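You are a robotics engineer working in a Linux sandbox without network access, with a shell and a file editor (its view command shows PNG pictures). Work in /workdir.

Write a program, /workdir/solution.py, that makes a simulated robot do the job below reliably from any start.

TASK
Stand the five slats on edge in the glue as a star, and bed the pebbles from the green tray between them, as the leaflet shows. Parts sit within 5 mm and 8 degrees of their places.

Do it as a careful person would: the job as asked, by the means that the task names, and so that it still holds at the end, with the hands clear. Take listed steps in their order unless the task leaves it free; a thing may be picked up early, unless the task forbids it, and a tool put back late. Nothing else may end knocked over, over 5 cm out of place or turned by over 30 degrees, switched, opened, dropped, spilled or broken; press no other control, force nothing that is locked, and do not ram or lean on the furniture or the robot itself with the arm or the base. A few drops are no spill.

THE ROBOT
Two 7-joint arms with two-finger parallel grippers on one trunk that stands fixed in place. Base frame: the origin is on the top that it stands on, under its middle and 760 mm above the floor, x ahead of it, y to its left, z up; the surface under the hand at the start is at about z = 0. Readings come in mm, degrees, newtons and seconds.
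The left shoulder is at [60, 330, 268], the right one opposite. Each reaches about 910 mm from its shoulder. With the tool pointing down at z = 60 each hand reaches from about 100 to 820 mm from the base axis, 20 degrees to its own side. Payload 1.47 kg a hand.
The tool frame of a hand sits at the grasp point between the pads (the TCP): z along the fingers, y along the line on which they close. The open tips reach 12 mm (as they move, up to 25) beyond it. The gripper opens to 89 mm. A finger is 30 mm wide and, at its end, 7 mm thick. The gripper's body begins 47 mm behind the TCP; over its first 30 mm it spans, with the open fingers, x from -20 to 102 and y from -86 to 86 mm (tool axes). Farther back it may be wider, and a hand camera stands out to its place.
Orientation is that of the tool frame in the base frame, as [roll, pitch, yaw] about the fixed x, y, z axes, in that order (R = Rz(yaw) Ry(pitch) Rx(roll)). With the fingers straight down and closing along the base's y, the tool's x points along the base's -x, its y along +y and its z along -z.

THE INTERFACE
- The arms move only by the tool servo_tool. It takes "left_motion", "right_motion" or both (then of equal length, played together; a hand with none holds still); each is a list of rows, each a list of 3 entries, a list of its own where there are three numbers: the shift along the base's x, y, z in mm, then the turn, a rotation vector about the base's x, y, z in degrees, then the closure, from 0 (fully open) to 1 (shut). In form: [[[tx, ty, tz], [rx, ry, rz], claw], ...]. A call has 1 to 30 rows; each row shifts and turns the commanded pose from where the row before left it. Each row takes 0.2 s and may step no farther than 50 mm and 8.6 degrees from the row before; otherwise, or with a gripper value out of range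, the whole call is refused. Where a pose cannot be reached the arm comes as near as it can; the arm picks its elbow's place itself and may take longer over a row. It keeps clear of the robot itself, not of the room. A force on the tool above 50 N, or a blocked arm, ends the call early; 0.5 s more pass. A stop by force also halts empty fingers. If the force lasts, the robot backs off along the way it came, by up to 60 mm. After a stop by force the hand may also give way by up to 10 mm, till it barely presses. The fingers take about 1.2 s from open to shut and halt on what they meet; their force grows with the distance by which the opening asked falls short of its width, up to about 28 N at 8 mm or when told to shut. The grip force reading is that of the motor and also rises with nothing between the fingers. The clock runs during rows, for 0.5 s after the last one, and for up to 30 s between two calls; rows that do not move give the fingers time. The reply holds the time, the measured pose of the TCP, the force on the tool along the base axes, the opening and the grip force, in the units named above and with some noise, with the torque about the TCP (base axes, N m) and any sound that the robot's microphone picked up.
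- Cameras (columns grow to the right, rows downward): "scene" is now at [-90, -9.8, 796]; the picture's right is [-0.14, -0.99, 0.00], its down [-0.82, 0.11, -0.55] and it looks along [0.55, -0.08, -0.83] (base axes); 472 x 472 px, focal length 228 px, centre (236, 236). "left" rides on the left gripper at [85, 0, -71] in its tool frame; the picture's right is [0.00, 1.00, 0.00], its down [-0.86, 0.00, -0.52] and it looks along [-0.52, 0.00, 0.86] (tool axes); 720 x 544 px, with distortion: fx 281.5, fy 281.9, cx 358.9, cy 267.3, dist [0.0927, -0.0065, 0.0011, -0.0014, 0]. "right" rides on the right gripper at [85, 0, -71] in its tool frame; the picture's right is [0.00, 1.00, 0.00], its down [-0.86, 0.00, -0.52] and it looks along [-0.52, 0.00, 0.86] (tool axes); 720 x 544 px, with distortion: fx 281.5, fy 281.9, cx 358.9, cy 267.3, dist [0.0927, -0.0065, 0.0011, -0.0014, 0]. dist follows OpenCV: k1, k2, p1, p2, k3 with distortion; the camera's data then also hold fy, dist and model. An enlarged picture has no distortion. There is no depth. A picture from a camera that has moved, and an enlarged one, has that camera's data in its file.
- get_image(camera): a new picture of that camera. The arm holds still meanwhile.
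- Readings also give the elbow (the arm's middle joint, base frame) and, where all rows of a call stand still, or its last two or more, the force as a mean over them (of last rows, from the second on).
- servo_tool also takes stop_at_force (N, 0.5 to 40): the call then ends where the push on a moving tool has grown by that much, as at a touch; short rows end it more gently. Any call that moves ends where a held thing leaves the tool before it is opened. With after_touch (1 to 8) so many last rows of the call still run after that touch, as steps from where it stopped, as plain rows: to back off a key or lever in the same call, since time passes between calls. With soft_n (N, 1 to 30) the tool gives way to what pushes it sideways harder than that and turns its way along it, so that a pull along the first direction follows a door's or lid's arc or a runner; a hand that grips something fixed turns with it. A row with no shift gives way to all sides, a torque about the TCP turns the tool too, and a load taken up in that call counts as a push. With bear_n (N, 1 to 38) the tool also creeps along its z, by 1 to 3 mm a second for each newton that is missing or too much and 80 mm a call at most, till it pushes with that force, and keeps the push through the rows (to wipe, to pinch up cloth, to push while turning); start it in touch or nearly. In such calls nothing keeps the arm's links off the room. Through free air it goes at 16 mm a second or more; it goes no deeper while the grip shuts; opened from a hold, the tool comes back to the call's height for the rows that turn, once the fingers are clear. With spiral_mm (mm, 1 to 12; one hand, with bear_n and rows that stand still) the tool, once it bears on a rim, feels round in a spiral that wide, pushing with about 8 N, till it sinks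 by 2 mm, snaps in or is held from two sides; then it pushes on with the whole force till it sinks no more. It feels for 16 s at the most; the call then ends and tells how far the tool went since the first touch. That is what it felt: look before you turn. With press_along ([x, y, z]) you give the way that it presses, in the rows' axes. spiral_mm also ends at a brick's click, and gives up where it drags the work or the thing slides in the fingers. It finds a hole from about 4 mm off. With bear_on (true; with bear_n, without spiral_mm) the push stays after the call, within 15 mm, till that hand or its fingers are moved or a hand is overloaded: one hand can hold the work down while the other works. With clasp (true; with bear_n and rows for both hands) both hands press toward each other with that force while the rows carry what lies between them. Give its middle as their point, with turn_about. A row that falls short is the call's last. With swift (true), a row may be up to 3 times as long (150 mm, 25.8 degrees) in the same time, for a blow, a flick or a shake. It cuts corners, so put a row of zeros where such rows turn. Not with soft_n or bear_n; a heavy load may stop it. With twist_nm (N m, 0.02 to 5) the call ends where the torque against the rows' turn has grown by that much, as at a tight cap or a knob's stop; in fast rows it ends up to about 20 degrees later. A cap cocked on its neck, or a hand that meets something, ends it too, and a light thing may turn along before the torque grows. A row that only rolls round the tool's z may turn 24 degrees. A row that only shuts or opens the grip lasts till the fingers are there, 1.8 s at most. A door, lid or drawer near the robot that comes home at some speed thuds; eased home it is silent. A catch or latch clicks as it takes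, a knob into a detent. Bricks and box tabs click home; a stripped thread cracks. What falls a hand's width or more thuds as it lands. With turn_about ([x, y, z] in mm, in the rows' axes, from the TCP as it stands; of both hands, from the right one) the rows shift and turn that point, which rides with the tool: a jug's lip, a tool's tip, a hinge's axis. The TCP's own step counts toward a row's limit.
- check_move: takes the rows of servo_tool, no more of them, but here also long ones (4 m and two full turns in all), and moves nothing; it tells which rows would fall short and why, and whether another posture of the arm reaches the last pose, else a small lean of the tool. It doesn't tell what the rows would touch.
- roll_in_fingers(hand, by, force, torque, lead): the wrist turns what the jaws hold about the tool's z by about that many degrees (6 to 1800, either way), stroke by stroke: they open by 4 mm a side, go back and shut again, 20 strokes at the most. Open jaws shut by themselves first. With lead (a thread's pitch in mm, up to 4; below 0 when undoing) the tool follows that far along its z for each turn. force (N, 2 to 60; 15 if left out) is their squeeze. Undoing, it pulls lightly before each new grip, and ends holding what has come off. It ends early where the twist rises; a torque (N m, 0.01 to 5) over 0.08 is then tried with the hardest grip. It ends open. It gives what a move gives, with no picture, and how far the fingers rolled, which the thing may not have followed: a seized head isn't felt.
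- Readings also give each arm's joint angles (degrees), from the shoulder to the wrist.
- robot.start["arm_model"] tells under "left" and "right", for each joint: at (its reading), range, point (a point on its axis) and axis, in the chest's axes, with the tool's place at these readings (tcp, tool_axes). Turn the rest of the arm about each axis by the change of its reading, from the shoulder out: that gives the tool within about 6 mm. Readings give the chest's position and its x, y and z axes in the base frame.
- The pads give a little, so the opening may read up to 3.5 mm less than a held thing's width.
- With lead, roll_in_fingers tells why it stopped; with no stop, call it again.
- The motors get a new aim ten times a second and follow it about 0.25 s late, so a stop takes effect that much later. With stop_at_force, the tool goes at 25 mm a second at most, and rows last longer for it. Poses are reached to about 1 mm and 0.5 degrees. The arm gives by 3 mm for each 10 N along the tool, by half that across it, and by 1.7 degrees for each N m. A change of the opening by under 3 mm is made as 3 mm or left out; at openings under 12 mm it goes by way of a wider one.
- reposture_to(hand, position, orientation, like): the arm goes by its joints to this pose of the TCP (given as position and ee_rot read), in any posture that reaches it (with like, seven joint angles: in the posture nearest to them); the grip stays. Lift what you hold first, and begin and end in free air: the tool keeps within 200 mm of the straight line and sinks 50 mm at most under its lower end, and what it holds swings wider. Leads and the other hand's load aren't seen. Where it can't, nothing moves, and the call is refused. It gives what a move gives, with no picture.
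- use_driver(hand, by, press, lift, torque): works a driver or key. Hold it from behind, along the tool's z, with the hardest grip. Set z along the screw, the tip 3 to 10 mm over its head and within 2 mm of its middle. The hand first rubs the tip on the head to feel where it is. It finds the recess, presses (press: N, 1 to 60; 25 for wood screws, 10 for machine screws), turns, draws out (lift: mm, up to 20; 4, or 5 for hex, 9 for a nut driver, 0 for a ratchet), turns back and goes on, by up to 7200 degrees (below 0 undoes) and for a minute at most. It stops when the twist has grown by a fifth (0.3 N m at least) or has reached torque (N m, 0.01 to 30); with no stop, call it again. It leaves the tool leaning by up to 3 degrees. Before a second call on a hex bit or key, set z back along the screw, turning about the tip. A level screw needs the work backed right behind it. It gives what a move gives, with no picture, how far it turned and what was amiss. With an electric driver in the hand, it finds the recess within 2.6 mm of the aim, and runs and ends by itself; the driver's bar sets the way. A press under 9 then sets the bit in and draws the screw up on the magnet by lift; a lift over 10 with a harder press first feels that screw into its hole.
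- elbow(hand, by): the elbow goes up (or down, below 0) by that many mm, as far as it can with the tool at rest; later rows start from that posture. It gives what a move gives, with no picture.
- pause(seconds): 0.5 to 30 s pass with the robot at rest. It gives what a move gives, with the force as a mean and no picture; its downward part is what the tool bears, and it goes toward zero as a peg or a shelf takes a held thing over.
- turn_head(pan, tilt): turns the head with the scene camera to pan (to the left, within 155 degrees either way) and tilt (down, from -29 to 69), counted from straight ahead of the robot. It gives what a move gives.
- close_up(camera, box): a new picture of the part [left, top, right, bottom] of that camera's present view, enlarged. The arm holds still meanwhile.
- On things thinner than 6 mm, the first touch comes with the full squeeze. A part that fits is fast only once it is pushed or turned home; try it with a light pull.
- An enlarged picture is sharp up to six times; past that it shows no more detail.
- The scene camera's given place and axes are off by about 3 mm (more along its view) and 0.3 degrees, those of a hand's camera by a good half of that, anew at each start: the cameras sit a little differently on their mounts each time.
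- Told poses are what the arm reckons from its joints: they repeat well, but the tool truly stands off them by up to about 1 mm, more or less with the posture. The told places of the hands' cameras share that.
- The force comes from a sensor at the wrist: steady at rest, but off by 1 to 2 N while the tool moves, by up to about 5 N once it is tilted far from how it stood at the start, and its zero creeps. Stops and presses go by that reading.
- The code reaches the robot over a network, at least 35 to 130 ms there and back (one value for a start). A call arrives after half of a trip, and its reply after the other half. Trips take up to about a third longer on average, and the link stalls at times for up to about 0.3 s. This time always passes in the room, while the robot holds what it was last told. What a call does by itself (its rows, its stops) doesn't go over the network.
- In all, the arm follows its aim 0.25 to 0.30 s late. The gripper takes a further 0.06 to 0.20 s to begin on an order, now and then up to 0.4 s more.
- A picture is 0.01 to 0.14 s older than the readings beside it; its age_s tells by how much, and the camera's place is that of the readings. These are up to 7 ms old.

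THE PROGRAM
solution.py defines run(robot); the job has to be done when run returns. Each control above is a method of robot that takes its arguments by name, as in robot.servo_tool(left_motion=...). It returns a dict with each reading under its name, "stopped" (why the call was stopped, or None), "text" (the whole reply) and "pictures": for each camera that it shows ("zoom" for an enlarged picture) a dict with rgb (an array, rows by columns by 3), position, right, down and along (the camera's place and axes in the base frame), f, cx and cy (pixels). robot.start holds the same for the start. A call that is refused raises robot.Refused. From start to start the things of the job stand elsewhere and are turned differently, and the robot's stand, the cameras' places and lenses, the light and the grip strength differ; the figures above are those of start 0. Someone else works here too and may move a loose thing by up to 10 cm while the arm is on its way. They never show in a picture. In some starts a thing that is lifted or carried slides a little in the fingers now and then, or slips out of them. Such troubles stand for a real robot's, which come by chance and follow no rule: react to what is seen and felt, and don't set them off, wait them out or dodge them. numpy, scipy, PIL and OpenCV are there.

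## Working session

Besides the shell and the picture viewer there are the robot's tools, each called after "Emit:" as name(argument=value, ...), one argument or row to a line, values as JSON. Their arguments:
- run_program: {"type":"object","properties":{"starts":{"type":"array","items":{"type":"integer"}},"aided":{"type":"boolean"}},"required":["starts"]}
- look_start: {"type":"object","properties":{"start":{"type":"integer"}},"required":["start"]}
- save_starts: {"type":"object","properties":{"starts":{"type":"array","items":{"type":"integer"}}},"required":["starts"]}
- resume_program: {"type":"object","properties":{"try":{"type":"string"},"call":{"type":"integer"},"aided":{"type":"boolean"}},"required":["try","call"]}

Start 0 reads:
time: 0.0
left_position: [451.3, 103.3, 239.0]
left_ee_rot: [180.0, 0.0, -179.9]
left_force: [0.0, 0.0, 0.0]
left_wrist_torque: [0.0, 0.0, 0.0]
left_opening: 88.9
left_grip_force: 0.0
left_joint angles: [26.8, -3.6, 3.2, 119.2, 0.3, 64.4, -150.1]
left_elbow: [89.1, 311.9, 564.1]
right_position: [492.8, -417.0, 291.0]
right_ee_rot: [-180.0, 0.0, 180.0]
right_force: [0.0, 0.0, 0.0]
right_wrist_torque: [0.0, 0.0, 0.0]
right_opening: 88.9
right_grip_force: 0.2
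right_joint angles: [-55.0, -9.7, 40.5, 114.3, 6.5, 73.1, 163.3]
right_elbow: [82.0, -302.0, 564.0]
chest position: [0.2, -0.0, 268.1]
chest axes: [[1.0, 0.0, 0.0], [0.0, 1.0, 0.0], [0.0, 0.0, 1.0]]
head pan, tilt: [-7.9, 56.3]
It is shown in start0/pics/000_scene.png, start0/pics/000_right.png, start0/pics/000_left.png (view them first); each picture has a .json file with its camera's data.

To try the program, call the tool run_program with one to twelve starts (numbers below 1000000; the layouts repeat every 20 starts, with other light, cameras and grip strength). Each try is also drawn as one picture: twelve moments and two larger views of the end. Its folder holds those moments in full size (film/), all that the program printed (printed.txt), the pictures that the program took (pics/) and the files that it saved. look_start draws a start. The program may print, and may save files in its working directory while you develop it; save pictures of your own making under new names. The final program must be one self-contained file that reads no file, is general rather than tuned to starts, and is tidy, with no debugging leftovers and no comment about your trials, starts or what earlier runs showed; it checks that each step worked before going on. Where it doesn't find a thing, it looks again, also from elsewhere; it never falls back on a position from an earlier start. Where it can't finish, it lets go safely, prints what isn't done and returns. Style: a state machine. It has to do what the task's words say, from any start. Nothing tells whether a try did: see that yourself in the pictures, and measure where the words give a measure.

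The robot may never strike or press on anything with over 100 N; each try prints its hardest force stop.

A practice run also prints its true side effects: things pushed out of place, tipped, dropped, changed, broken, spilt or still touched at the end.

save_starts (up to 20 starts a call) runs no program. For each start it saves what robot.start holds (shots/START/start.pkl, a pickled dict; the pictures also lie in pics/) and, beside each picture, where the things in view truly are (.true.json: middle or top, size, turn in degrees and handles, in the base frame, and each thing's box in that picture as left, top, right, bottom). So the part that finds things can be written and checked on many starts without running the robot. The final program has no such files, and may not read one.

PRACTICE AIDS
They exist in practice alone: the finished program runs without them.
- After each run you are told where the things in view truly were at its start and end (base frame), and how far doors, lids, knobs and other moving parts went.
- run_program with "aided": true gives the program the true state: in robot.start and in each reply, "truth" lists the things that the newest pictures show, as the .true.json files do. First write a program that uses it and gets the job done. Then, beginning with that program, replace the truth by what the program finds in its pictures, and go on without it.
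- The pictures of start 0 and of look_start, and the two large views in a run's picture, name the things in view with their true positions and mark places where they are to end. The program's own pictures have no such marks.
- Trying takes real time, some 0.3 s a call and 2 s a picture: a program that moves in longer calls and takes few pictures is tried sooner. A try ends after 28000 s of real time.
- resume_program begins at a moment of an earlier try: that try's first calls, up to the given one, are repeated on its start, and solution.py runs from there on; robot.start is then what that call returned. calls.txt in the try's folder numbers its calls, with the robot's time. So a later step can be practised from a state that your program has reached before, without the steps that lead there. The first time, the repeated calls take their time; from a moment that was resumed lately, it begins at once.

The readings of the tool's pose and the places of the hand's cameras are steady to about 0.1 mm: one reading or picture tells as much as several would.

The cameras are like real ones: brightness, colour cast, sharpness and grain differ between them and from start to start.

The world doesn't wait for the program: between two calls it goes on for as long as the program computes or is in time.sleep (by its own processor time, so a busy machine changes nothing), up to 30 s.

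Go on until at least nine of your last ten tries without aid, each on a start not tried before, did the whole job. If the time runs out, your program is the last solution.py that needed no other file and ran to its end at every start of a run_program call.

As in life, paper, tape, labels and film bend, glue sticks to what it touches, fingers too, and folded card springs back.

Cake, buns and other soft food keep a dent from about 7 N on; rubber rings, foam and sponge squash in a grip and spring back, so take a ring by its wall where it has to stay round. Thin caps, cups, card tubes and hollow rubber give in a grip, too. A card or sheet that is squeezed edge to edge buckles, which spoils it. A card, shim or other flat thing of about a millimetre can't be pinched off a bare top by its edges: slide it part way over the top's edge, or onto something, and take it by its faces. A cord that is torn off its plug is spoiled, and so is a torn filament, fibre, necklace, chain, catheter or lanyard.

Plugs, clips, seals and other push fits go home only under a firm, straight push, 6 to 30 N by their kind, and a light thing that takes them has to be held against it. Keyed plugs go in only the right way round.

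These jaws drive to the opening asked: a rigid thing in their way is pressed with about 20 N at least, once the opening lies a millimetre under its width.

```bash
cd /workdir; ls -laR . | head -50; cat start0/pics/*.json; nproc; free -g; python3 -c "import cv2, numpy, scipy; print(cv2.__version__, numpy.__version__, scipy.__version__)"
```

```text
.:
total 16
drwxr-xr-x  4 agent agent 4096 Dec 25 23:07 .
drwxr-xr-x 22 root  root  4096 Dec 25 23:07 ..
drwxr-xr-x  2 agent agent 4096 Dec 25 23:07 pics
drwxr-xr-x  3 agent agent 4096 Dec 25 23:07 start0

./pics:
total 8
drwxr-xr-x 2 agent agent 4096 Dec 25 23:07 .
drwxr-xr-x 4 agent agent 4096 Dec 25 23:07 ..

./start0:
total 12
drwxr-xr-x 3 agent agent 4096 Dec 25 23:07 .
drwxr-xr-x 4 agent agent 4096 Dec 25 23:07 ..
drwxr-xr-x 2 agent agent 4096 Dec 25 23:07 pics

./start0/pics:
total 1248
drwxr-xr-x 2 agent agent   4096 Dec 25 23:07 .
drwxr-xr-x 3 agent agent   4096 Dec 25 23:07 ..
-rw-r--r-- 1 agent agent    269 Jan  1  1970 000_left.json
-rw-r--r-- 1 agent agent 471035 Jan  1  1970 000_left.png
-rw-r--r-- 1 agent agent    273 Jan  1  1970 000_right.json
-rw-r--r-- 1 agent agent 462240 Jan  1  1970 000_right.png
-rw-r--r-- 1 agent agent    195 Jan  1  1970 000_scene.json
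-rw-r--r-- 1 agent agent 320410 Jan  1  1970 000_scene.png
{"position": [366.9, 103.6, 309.8], "right": [-0.0006, 1.0, -0.0018], "down": [0.856, 0.0015, 0.517], "along": [0.517, -0.0013, -0.856], "f": 281.5, "cx": 358.9, "cy": 267.3, "fy": 281.9, "dist": [0.0927, -0.0065, 0.0011, -0.0014, 0], "model": "radial", "age_s": 0.034}{"position": [409.5, -418.4, 361.7], "right": [0.0007, 1.0, -0.0018], "down": [0.8562, 0.0003, 0.5167], "along": [0.5167, -0.0018, -0.8562], "f": 281.5, "cx": 358.9, "cy": 267.3, "fy": 281.9, "dist": [0.0927, -0.0065, 0.0011, -0.0014, 0], "model": "radial", "age_s": 0.024}{"position": [-90.0, -9.8, 796.0], "right": [-0.1376, -0.9905, 0.0], "down": [-0.8243, 0.1145, -0.5545], "along": [0.5492, -0.0763, -0.8322], "f": 228.4, "cx": 236.0, "cy": 236.0, "age_s": 0.048}2
               total        used        free      shared  buff/cache   available
Mem:               3           0           3           0           0           3
Swap:              0           0           0
4.12.0 2.3.5 1.16.1
```

View /workdir/start0/pics/000_scene.png

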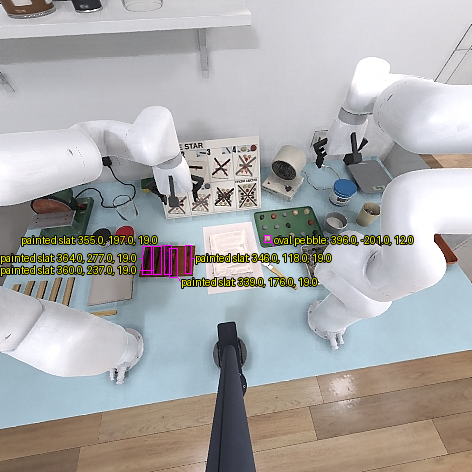

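View /workdir/start0/pics/000_right.png

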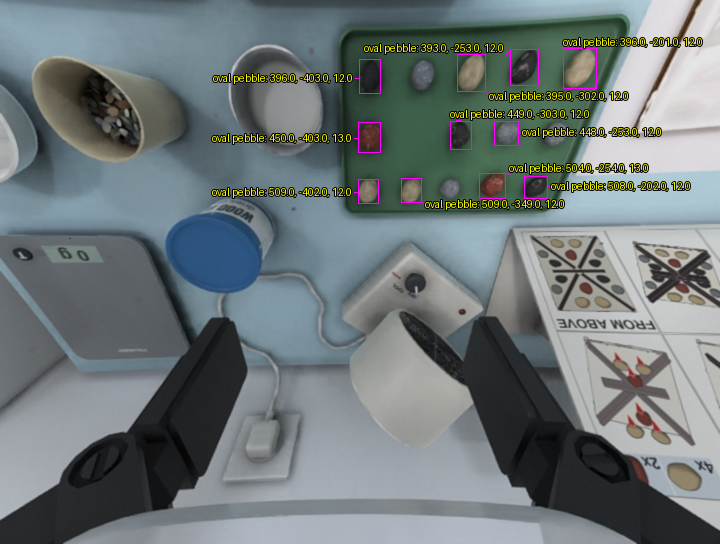

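View /workdir/start0/pics/000_left.png

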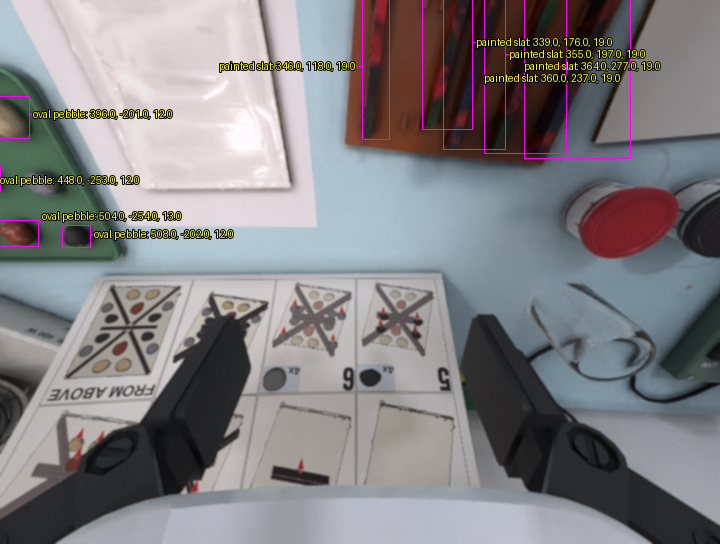

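Emit:
save_starts(
  starts=[0,1,2,3,4,5,6,7,8,9,10,11,12,13,14,15,16,17,18,19],
)

```text
shots/0: start.pkl, pics/000_scene.true.json, pics/000_right.true.json, pics/000_left.true.json
shots/1: start.pkl, pics/000_scene.true.json, pics/000_right.true.json, pics/000_left.true.json
shots/2: start.pkl, pics/000_scene.true.json, pics/000_right.true.json, pics/000_left.true.json
shots/3: start.pkl, pics/000_scene.true.json, pics/000_right.true.json, pics/000_left.true.json
shots/4: start.pkl, pics/000_scene.true.json, pics/000_right.true.json, pics/000_left.true.json
shots/5: start.pkl, pics/000_scene.true.json, pics/000_right.true.json, pics/000_left.true.json
shots/6: start.pkl, pics/000_scene.true.json, pics/000_right.true.json, pics/000_left.true.json
shots/7: start.pkl, pics/000_scene.true.json, pics/000_right.true.json, pics/000_left.true.json
shots/8: start.pkl, pics/000_scene.true.json, pics/000_right.true.json, pics/000_left.true.json
shots/9: start.pkl, pics/000_scene.true.json, pics/000_right.true.json, pics/000_left.true.json
shots/10: start.pkl, pics/000_scene.true.json, pics/000_right.true.json, pics/000_left.true.json
shots/11: start.pkl, pics/000_scene.true.json, pics/000_right.true.json, pics/000_left.true.json
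shots/12: start.pkl, pics/000_scene.true.json, pics/000_right.true.json, pics/000_left.true.json
shots/13: start.pkl, pics/000_scene.true.json, pics/000_right.true.json, pics/000_left.true.json
shots/14: start.pkl, pics/000_scene.true.json, pics/000_right.true.json, pics/000_left.true.json
shots/15: start.pkl, pics/000_scene.true.json, pics/000_right.true.json, pics/000_left.true.json
shots/16: start.pkl, pics/000_scene.true.json, pics/000_right.true.json, pics/000_left.true.json
shots/17: start.pkl, pics/000_scene.true.json, pics/000_right.true.json, pics/000_left.true.json
shots/18: start.pkl, pics/000_scene.true.json, pics/000_right.true.json, pics/000_left.true.json
shots/19: start.pkl, pics/000_scene.true.json, pics/000_right.true.json, pics/000_left.true.json
```

```bash
cd /workdir; ls -R shots/0; cat shots/0/pics/000_scene.true.json; echo; cat shots/0/pics/000_right.true.json; echo; cat shots/0/pics/000_left.true.json; python3 -c "
import pickle
d=pickle.load(open('shots/0/start.pkl','rb'))
for k,v in d.items():
    if k=='pictures':
        for c,p in v.items(): print(c,{a:(b.shape if hasattr(b,'shape') and a=='rgb' else b) for a,b in p.items()})
    else: print(k,':',v)
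"
```

```text
shots/0:
pics
start.pkl

shots/0/pics:
000_left.json
000_left.png
000_left.true.json
000_right.json
000_right.png
000_right.true.json
000_scene.json
000_scene.png
000_scene.true.json
{"time_s": 0.0, "things": [{"name": "painted slat", "centre": [364.0, 277.0, 19.0], "size": [8.0, 110.0, 21.0], "yaw": -97.0, "tilt": 0, "foot_top_z": [8.0, 29.0], "box": [142, 246, 151, 274]}, {"name": "painted slat", "centre": [360.0, 237.0, 19.0], "size": [8.0, 110.0, 21.0], "yaw": -97.0, "tilt": 0, "foot_top_z": [8.0, 29.0], "box": [153, 246, 161, 274]}, {"name": "painted slat", "centre": [355.0, 197.0, 19.0], "size": [8.0, 110.0, 21.0], "yaw": -97.0, "tilt": 0, "foot_top_z": [8.0, 29.0], "box": [164, 245, 171, 274]}, {"name": "painted slat", "centre": [339.0, 176.0, 19.0], "size": [8.0, 110.0, 21.0], "yaw": 82.0, "tilt": 0, "foot_top_z": [8.0, 29.0], "box": [169, 248, 177, 277]}, {"name": "painted slat", "centre": [346.0, 118.0, 19.0], "size": [8.0, 110.0, 21.0], "yaw": -97.0, "tilt": 0, "foot_top_z": [8.0, 29.0], "box": [185, 245, 191, 273]}, {"name": "oval pebble", "centre": [504.0, -254.0, 13.0], "size": [28.0, 24.0, 18.0], "yaw": -5.0, "tilt": 0, "foot_top_z": [4.0, 22.0]}, {"name": "oval pebble", "centre": [450.0, -403.0, 13.0], "size": [28.0, 24.0, 18.0], "yaw": 4.0, "tilt": 0, "foot_top_z": [4.0, 22.0]}, {"name": "oval pebble", "centre": [509.0, -402.0, 12.0], "size": [28.0, 23.0, 17.0], "yaw": -11.0, "tilt": 0, "foot_top_z": [4.0, 21.0]}, {"name": "oval pebble", "centre": [395.0, -302.0, 12.0], "size": [28.0, 23.0, 17.0], "yaw": -10.0, "tilt": 0, "foot_top_z": [4.0, 21.0]}, {"name": "oval pebble", "centre": [509.0, -349.0, 12.0], "size": [28.0, 23.0, 17.0], "yaw": -10.0, "tilt": 0, "foot_top_z": [4.0, 21.0]}, {"name": "oval pebble", "centre": [396.0, -201.0, 12.0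], "size": [28.0, 23.0, 17.0], "yaw": 4.0, "tilt": 0, "foot_top_z": [4.0, 21.0], "box": [264, 235, 270, 242]}, {"name": "oval pebble", "centre": [508.0, -202.0, 12.0], "size": [26.0, 20.0, 16.0], "yaw": -23.0, "tilt": 0, "foot_top_z": [4.0, 20.0]}, {"name": "oval pebble", "centre": [393.0, -253.0, 12.0], "size": [26.0, 20.0, 16.0], "yaw": -20.0, "tilt": 0, "foot_top_z": [4.0, 20.0]}, {"name": "oval pebble", "centre": [396.0, -403.0, 12.0], "size": [26.0, 20.0, 16.0], "yaw": -15.0, "tilt": 0, "foot_top_z": [4.0, 20.0]}, {"name": "oval pebble", "centre": [449.0, -303.0, 12.0], "size": [26.0, 20.0, 16.0], "yaw": 12.0, "tilt": 0, "foot_top_z": [4.0, 20.0]}, {"name": "oval pebble", "centre": [448.0, -253.0, 12.0], "size": [22.0, 21.0, 15.0], "yaw": 16.0, "tilt": 0, "foot_top_z": [4.0, 19.0]}]}
{"time_s": 0.0, "things": [{"name": "painted slat", "centre": [364.0, 277.0, 19.0], "size": [8.0, 110.0, 21.0], "yaw": -97.0, "tilt": 0, "foot_top_z": [8.0, 29.0]}, {"name": "painted slat", "centre": [360.0, 237.0, 19.0], "size": [8.0, 110.0, 21.0], "yaw": -97.0, "tilt": 0, "foot_top_z": [8.0, 29.0]}, {"name": "painted slat", "centre": [355.0, 197.0, 19.0], "size": [8.0, 110.0, 21.0], "yaw": -97.0, "tilt": 0, "foot_top_z": [8.0, 29.0]}, {"name": "painted slat", "centre": [339.0, 176.0, 19.0], "size": [8.0, 110.0, 21.0], "yaw": 82.0, "tilt": 0, "foot_top_z": [8.0, 29.0]}, {"name": "painted slat", "centre": [346.0, 118.0, 19.0], "size": [8.0, 110.0, 21.0], "yaw": -97.0, "tilt": 0, "foot_top_z": [8.0, 29.0]}, {"name": "oval pebble", "centre": [504.0, -254.0, 13.0], "size": [28.0, 24.0, 18.0], "yaw": -5.0, "tilt": 0, "foot_top_z": [4.0, 22.0], "box": [479, 173, 505, 198]}, {"name": "oval pebble", "centre": [450.0, -403.0, 13.0], "size": [28.0, 24.0, 18.0], "yaw": 4.0, "tilt": 0, "foot_top_z":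 [4.0, 22.0], "box": [358, 122, 380, 152]}, {"name": "oval pebble", "centre": [509.0, -402.0, 12.0], "size": [28.0, 23.0, 17.0], "yaw": -11.0, "tilt": 0, "foot_top_z": [4.0, 21.0], "box": [358, 179, 378, 203]}, {"name": "oval pebble", "centre": [395.0, -302.0, 12.0], "size": [28.0, 23.0, 17.0], "yaw": -10.0, "tilt": 0, "foot_top_z": [4.0, 21.0], "box": [457, 54, 485, 91]}, {"name": "oval pebble", "centre": [509.0, -349.0, 12.0], "size": [28.0, 23.0, 17.0], "yaw": -10.0, "tilt": 0, "foot_top_z": [4.0, 21.0], "box": [401, 178, 421, 202]}, {"name": "oval pebble", "centre": [396.0, -201.0, 12.0], "size": [28.0, 23.0, 17.0], "yaw": 4.0, "tilt": 0, "foot_top_z": [4.0, 21.0], "box": [563, 48, 596, 88]}, {"name": "oval pebble", "centre": [508.0, -202.0, 12.0], "size": [26.0, 20.0, 16.0], "yaw": -23.0, "tilt": 0, "foot_top_z": [4.0, 20.0], "box": [524, 176, 547, 198]}, {"name": "oval pebble", "centre": [393.0, -253.0, 12.0], "size": [26.0, 20.0, 16.0], "yaw": -20.0, "tilt": 0, "foot_top_z": [4.0, 20.0], "box": [510, 49, 538, 85]}, {"name": "oval pebble", "centre": [396.0, -403.0, 12.0], "size": [26.0, 20.0, 16.0], "yaw": -15.0, "tilt": 0, "foot_top_z": [4.0, 20.0], "box": [359, 59, 380, 93]}, {"name": "oval pebble", "centre": [449.0, -303.0, 12.0], "size": [26.0, 20.0, 16.0], "yaw": 12.0, "tilt": 0, "foot_top_z": [4.0, 20.0], "box": [450, 121, 471, 149]}, {"name": "oval pebble", "centre": [448.0, -253.0, 12.0], "size": [22.0, 21.0, 15.0], "yaw": 16.0, "tilt": 0, "foot_top_z": [4.0, 19.0], "box": [494, 121, 518, 145]}]}
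{"time_s": 0.0, "things": [{"name": "painted slat", "centre": [364.0, 277.0, 19.0], "size": [8.0, 110.0, 21.0], "yaw": -97.0, "tilt": 0, "foot_top_z": [8.0, 29.0], "box": [524, -23, 630, 158]}, {"name": "painted slat", "centre": [360.0, 237.0, 19.0], "size": [8.0, 110.0, 21.0], "yaw": -97.0, "tilt": 0, "foot_top_z": [8.0, 29.0], "box": [484, -17, 566, 153]}, {"name": "painted slat", "centre": [355.0, 197.0, 19.0], "size": [8.0, 110.0, 21.0], "yaw": -97.0, "tilt": 0, "foot_top_z": [8.0, 29.0], "box": [443, -13, 505, 149]}, {"name": "painted slat", "centre": [339.0, 176.0, 19.0], "size": [8.0, 110.0, 21.0], "yaw": 82.0, "tilt": 0, "foot_top_z": [8.0, 29.0], "box": [422, -12, 472, 129]}, {"name": "painted slat", "centre": [346.0, 118.0, 19.0], "size": [8.0, 110.0, 21.0], "yaw": -97.0, "tilt": 0, "foot_top_z": [8.0, 29.0], "box": [362, -9, 389, 139]}, {"name": "oval pebble", "centre": [504.0, -254.0, 13.0], "size": [28.0, 24.0, 18.0], "yaw": -5.0, "tilt": 0, "foot_top_z": [4.0, 22.0], "box": [-2, 220, 38, 246]}, {"name": "oval pebble", "centre": [450.0, -403.0, 13.0], "size": [28.0, 24.0, 18.0], "yaw": 4.0, "tilt": 0, "foot_top_z": [4.0, 22.0]}, {"name": "oval pebble", "centre": [509.0, -402.0, 12.0], "size": [28.0, 23.0, 17.0], "yaw": -11.0, "tilt": 0, "foot_top_z": [4.0, 21.0]}, {"name": "oval pebble", "centre": [395.0, -302.0, 12.0], "size": [28.0, 23.0, 17.0], "yaw": -10.0, "tilt": 0, "foot_top_z": [4.0, 21.0]}, {"name": "oval pebble", "centre": [509.0, -349.0, 12.0], "size": [28.0, 23.0, 17.0], "yaw": -10.0, "tilt": 0, "foot_top_z": [4.0, 21.0]}, {"name": "oval pebble", "centre": [396.0, -201.0, 12.0], "size": [28.0, 23.0, 17.0], "yaw": 4.0, "tilt": 0, "foot_top_z": [4.0, 21.0], "box": [-26, 96, 29, 138]}, {"name": "oval pebble", "centre": [508.0, -202.0, 12.0], "size":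 [26.0, 20.0, 16.0], "yaw": -23.0, "tilt": 0, "foot_top_z": [4.0, 20.0], "box": [62, 225, 90, 247]}, {"name": "oval pebble", "centre": [393.0, -253.0, 12.0], "size": [26.0, 20.0, 16.0], "yaw": -20.0, "tilt": 0, "foot_top_z": [4.0, 20.0]}, {"name": "oval pebble", "centre": [396.0, -403.0, 12.0], "size": [26.0, 20.0, 16.0], "yaw": -15.0, "tilt": 0, "foot_top_z": [4.0, 20.0]}, {"name": "oval pebble", "centre": [449.0, -303.0, 12.0], "size": [26.0, 20.0, 16.0], "yaw": 12.0, "tilt": 0, "foot_top_z": [4.0, 20.0]}, {"name": "oval pebble", "centre": [448.0, -253.0, 12.0], "size": [22.0, 21.0, 15.0], "yaw": 16.0, "tilt": 0, "foot_top_z": [4.0, 19.0], "box": [-26, 166, 0, 191]}]}stopped : None
text : time: 0.0
left_position: [451.3, 103.3, 239.0]
left_ee_rot: [180.0, 0.0, -179.9]
left_force: [0.0, 0.0, 0.0]
left_wrist_torque: [0.0, 0.0, 0.0]
left_opening: 88.9
left_grip_force: 0.0
left_joint angles: [26.8, -3.6, 3.2, 119.2, 0.3, 64.4, -150.1]
left_elbow: [89.1, 311.9, 564.1]
right_position: [492.8, -417.0, 291.0]
right_ee_rot: [-180.0, 0.0, 180.0]
right_force: [0.0, 0.0, 0.0]
right_wrist_torque: [0.0, 0.0, 0.0]
right_opening: 88.9
right_grip_force: 0.2
right_joint angles: [-55.0, -9.7, 40.5, 114.3, 6.5, 73.1, 163.3]
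right_elbow: [82.0, -302.0, 564.0]
chest position: [0.2, -0.0, 268.1]
chest axes: [[1.0, 0.0, 0.0], [0.0, 1.0, 0.0], [0.0, 0.0, 1.0]]
head pan, tilt: [-7.9, 56.3]
time : 0.0
left_position : [451.3, 103.3, 239.0]
left_ee_rot : [180.0, 0.0, -179.9]
left_force : [0.0, 0.0, 0.0]
left_wrist_torque : [0.0, 0.0, 0.0]
left_opening : 88.9
left_grip_force : 0.0
left_joint angles : [26.8, -3.6, 3.2, 119.2, 0.3, 64.4, -150.1]
left_elbow : [89.1, 311.9, 564.1]
right_position : [492.8, -417.0, 291.0]
right_ee_rot : [-180.0, 0.0, 180.0]
right_force : [0.0, 0.0, 0.0]
right_wrist_torque : [0.0, 0.0, 0.0]
right_opening : 88.9
right_grip_force : 0.2
right_joint angles : [-55.0, -9.7, 40.5, 114.3, 6.5, 73.1, 163.3]
right_elbow : [82.0, -302.0, 564.0]
chest position : [0.2, -0.0, 268.1]
chest axes : [[1.0, 0.0, 0.0], [0.0, 1.0, 0.0], [0.0, 0.0, 1.0]]
head pan, tilt : [-7.9, 56.3]
scene {'position': array([-90. ,  -9.8, 796. ]), 'right': array([-0.1376, -0.9905,  0.    ]), 'down': array([-0.8243,  0.1145, -0.5545]), 'along': array([ 0.5492, -0.0763, -0.8322]), 'f': 228.4, 'cx': 236.0, 'cy': 236.0, 'age_s': 0.048, 'rgb': (472, 472, 3)}
right {'position': array([ 409.5, -418.4,  361.7]), 'right': array([ 7.0e-04,  1.0e+00, -1.8e-03]), 'down': array([8.562e-01, 3.000e-04, 5.167e-01]), 'along': array([ 0.5167, -0.0018, -0.8562]), 'f': 281.5, 'cx': 358.9, 'cy': 267.3, 'fy': 281.9, 'dist': array([ 0.0927, -0.0065,  0.0011, -0.0014,  0.    ]), 'model': 'radial', 'age_s': 0.024, 'rgb': (544, 720, 3)}
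left {'position': array([366.9, 103.6, 309.8]), 'right': array([-6.0e-04,  1.0e+00, -1.8e-03]), 'down': array([0.856 , 0.0015, 0.517 ]), 'along': array([ 0.517 , -0.0013, -0.856 ]), 'f': 281.5, 'cx': 358.9, 'cy': 267.3, 'fy': 281.9, 'dist': array([ 0.0927, -0.0065,  0.0011, -0.0014,  0.    ]), 'model': 'radial', 'age_s': 0.034, 'rgb': (544, 720, 3)}
arm_model : {'left': {'at': [26.8, -3.64, 3.2, 119.18, 0.27, 64.42, -150.07], 'range': [[-175.0, 175.0], [-116.0, 118.0], [-175.0, 175.0], [-3.0, 181.0], [-175.0, 175.0], [-95.0, 178.0], [-175.0, 175.0]], 'point': [[60.0, 330.0, 0.0], [60.0, 330.0, 0.0], [43.4, 338.4, 292.4], [88.8, 312.2, 295.8], [385.5, 141.2, 218.0], [385.5, 141.2, 218.0], [451.4, 103.3, 121.0]], 'axis': [[0.0, 0.0, -1.0], [0.4509, 0.8926, 0.0], [0.0567, -0.0286, -0.998], [0.4999, 0.8661, 0.0035], [-0.7822, 0.4497, 0.4312], [0.4982, 0.8671, -0.0006], [-0.0002, 0.0008, 1.0]], 'slides': [False, False, False, False, False, False, False], 'tcp': [451.4, 103.2, -28.7], 'tool_axes': [[-1.0, -0.001, -0.0002], [-0.001, 1.0, -0.0008], [0.0002, -0.0008, -1.0]]}, 'right': {'at': [-54.97, -9.66, 40.54, 114.34, 6.51, 73.11, 163.28], 'range': [[-175.0, 175.0], [-116.0, 118.0], [-175.0, 175.0], [-3.0, 181.0], [-175.0, 175.0], [-95.0, 178.0], [-175.0, 175.0]], 'point': [[60.0, -330.0, 0.0], [60.0, -330.0, 0.0], [31.8, -289.7, 288.9], [82.3, -302.4, 295.6], [420.1, -394.8, 269.9], [420.1, -394.8, 269.9], [492.9, -416.7, 172.9]], 'axis': [[0.0, 0.0, 1.0], [0.8189, 0.5739, 0.0], [-0.0963, 0.1374, 0.9858], [0.2546, 0.9609, -0.109], [0.9164, -0.2757, -0.2902], [0.288, 0.9576, -0.0006], [0.0001, -0.0007, -1.0]], 'slides': [False, False, False, False, False, False, False], 'tcp': [492.9, -416.8, 23.1], 'tool_axes': [[-1.0, 0.0003, -0.0001], [0.0003, 1.0, -0.0007], [0.0001, -0.0007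, -1.0]]}}
```

```bash
cd /workdir; mkdir -p tmp; python3 -c "
import pickle,cv2,numpy as np
for part in range(2):
  ims=[]
  for s in range(part*10,part*10+10):
    d=pickle.load(open(f'shots/{s}/start.pkl','rb'))
    im=d['pictures']['scene']['rgb'][100:340,60:420]
    im=cv2.resize(im,None,fx=1.6,fy=1.6,interpolation=cv2.INTER_CUBIC).copy()
    cv2.putText(im,str(s),(5,25),0,1,(255,0,0),2)
    ims.append(im)
  ims+= [np.zeros_like(ims[0])]*2
  M=np.vstack([np.hstack(ims[i*3:i*3+3]) for i in range(4)])
  cv2.imwrite(f'tmp/scenes{part}.png',M[:,:,::-1])
"
```

```text
(no output)
```

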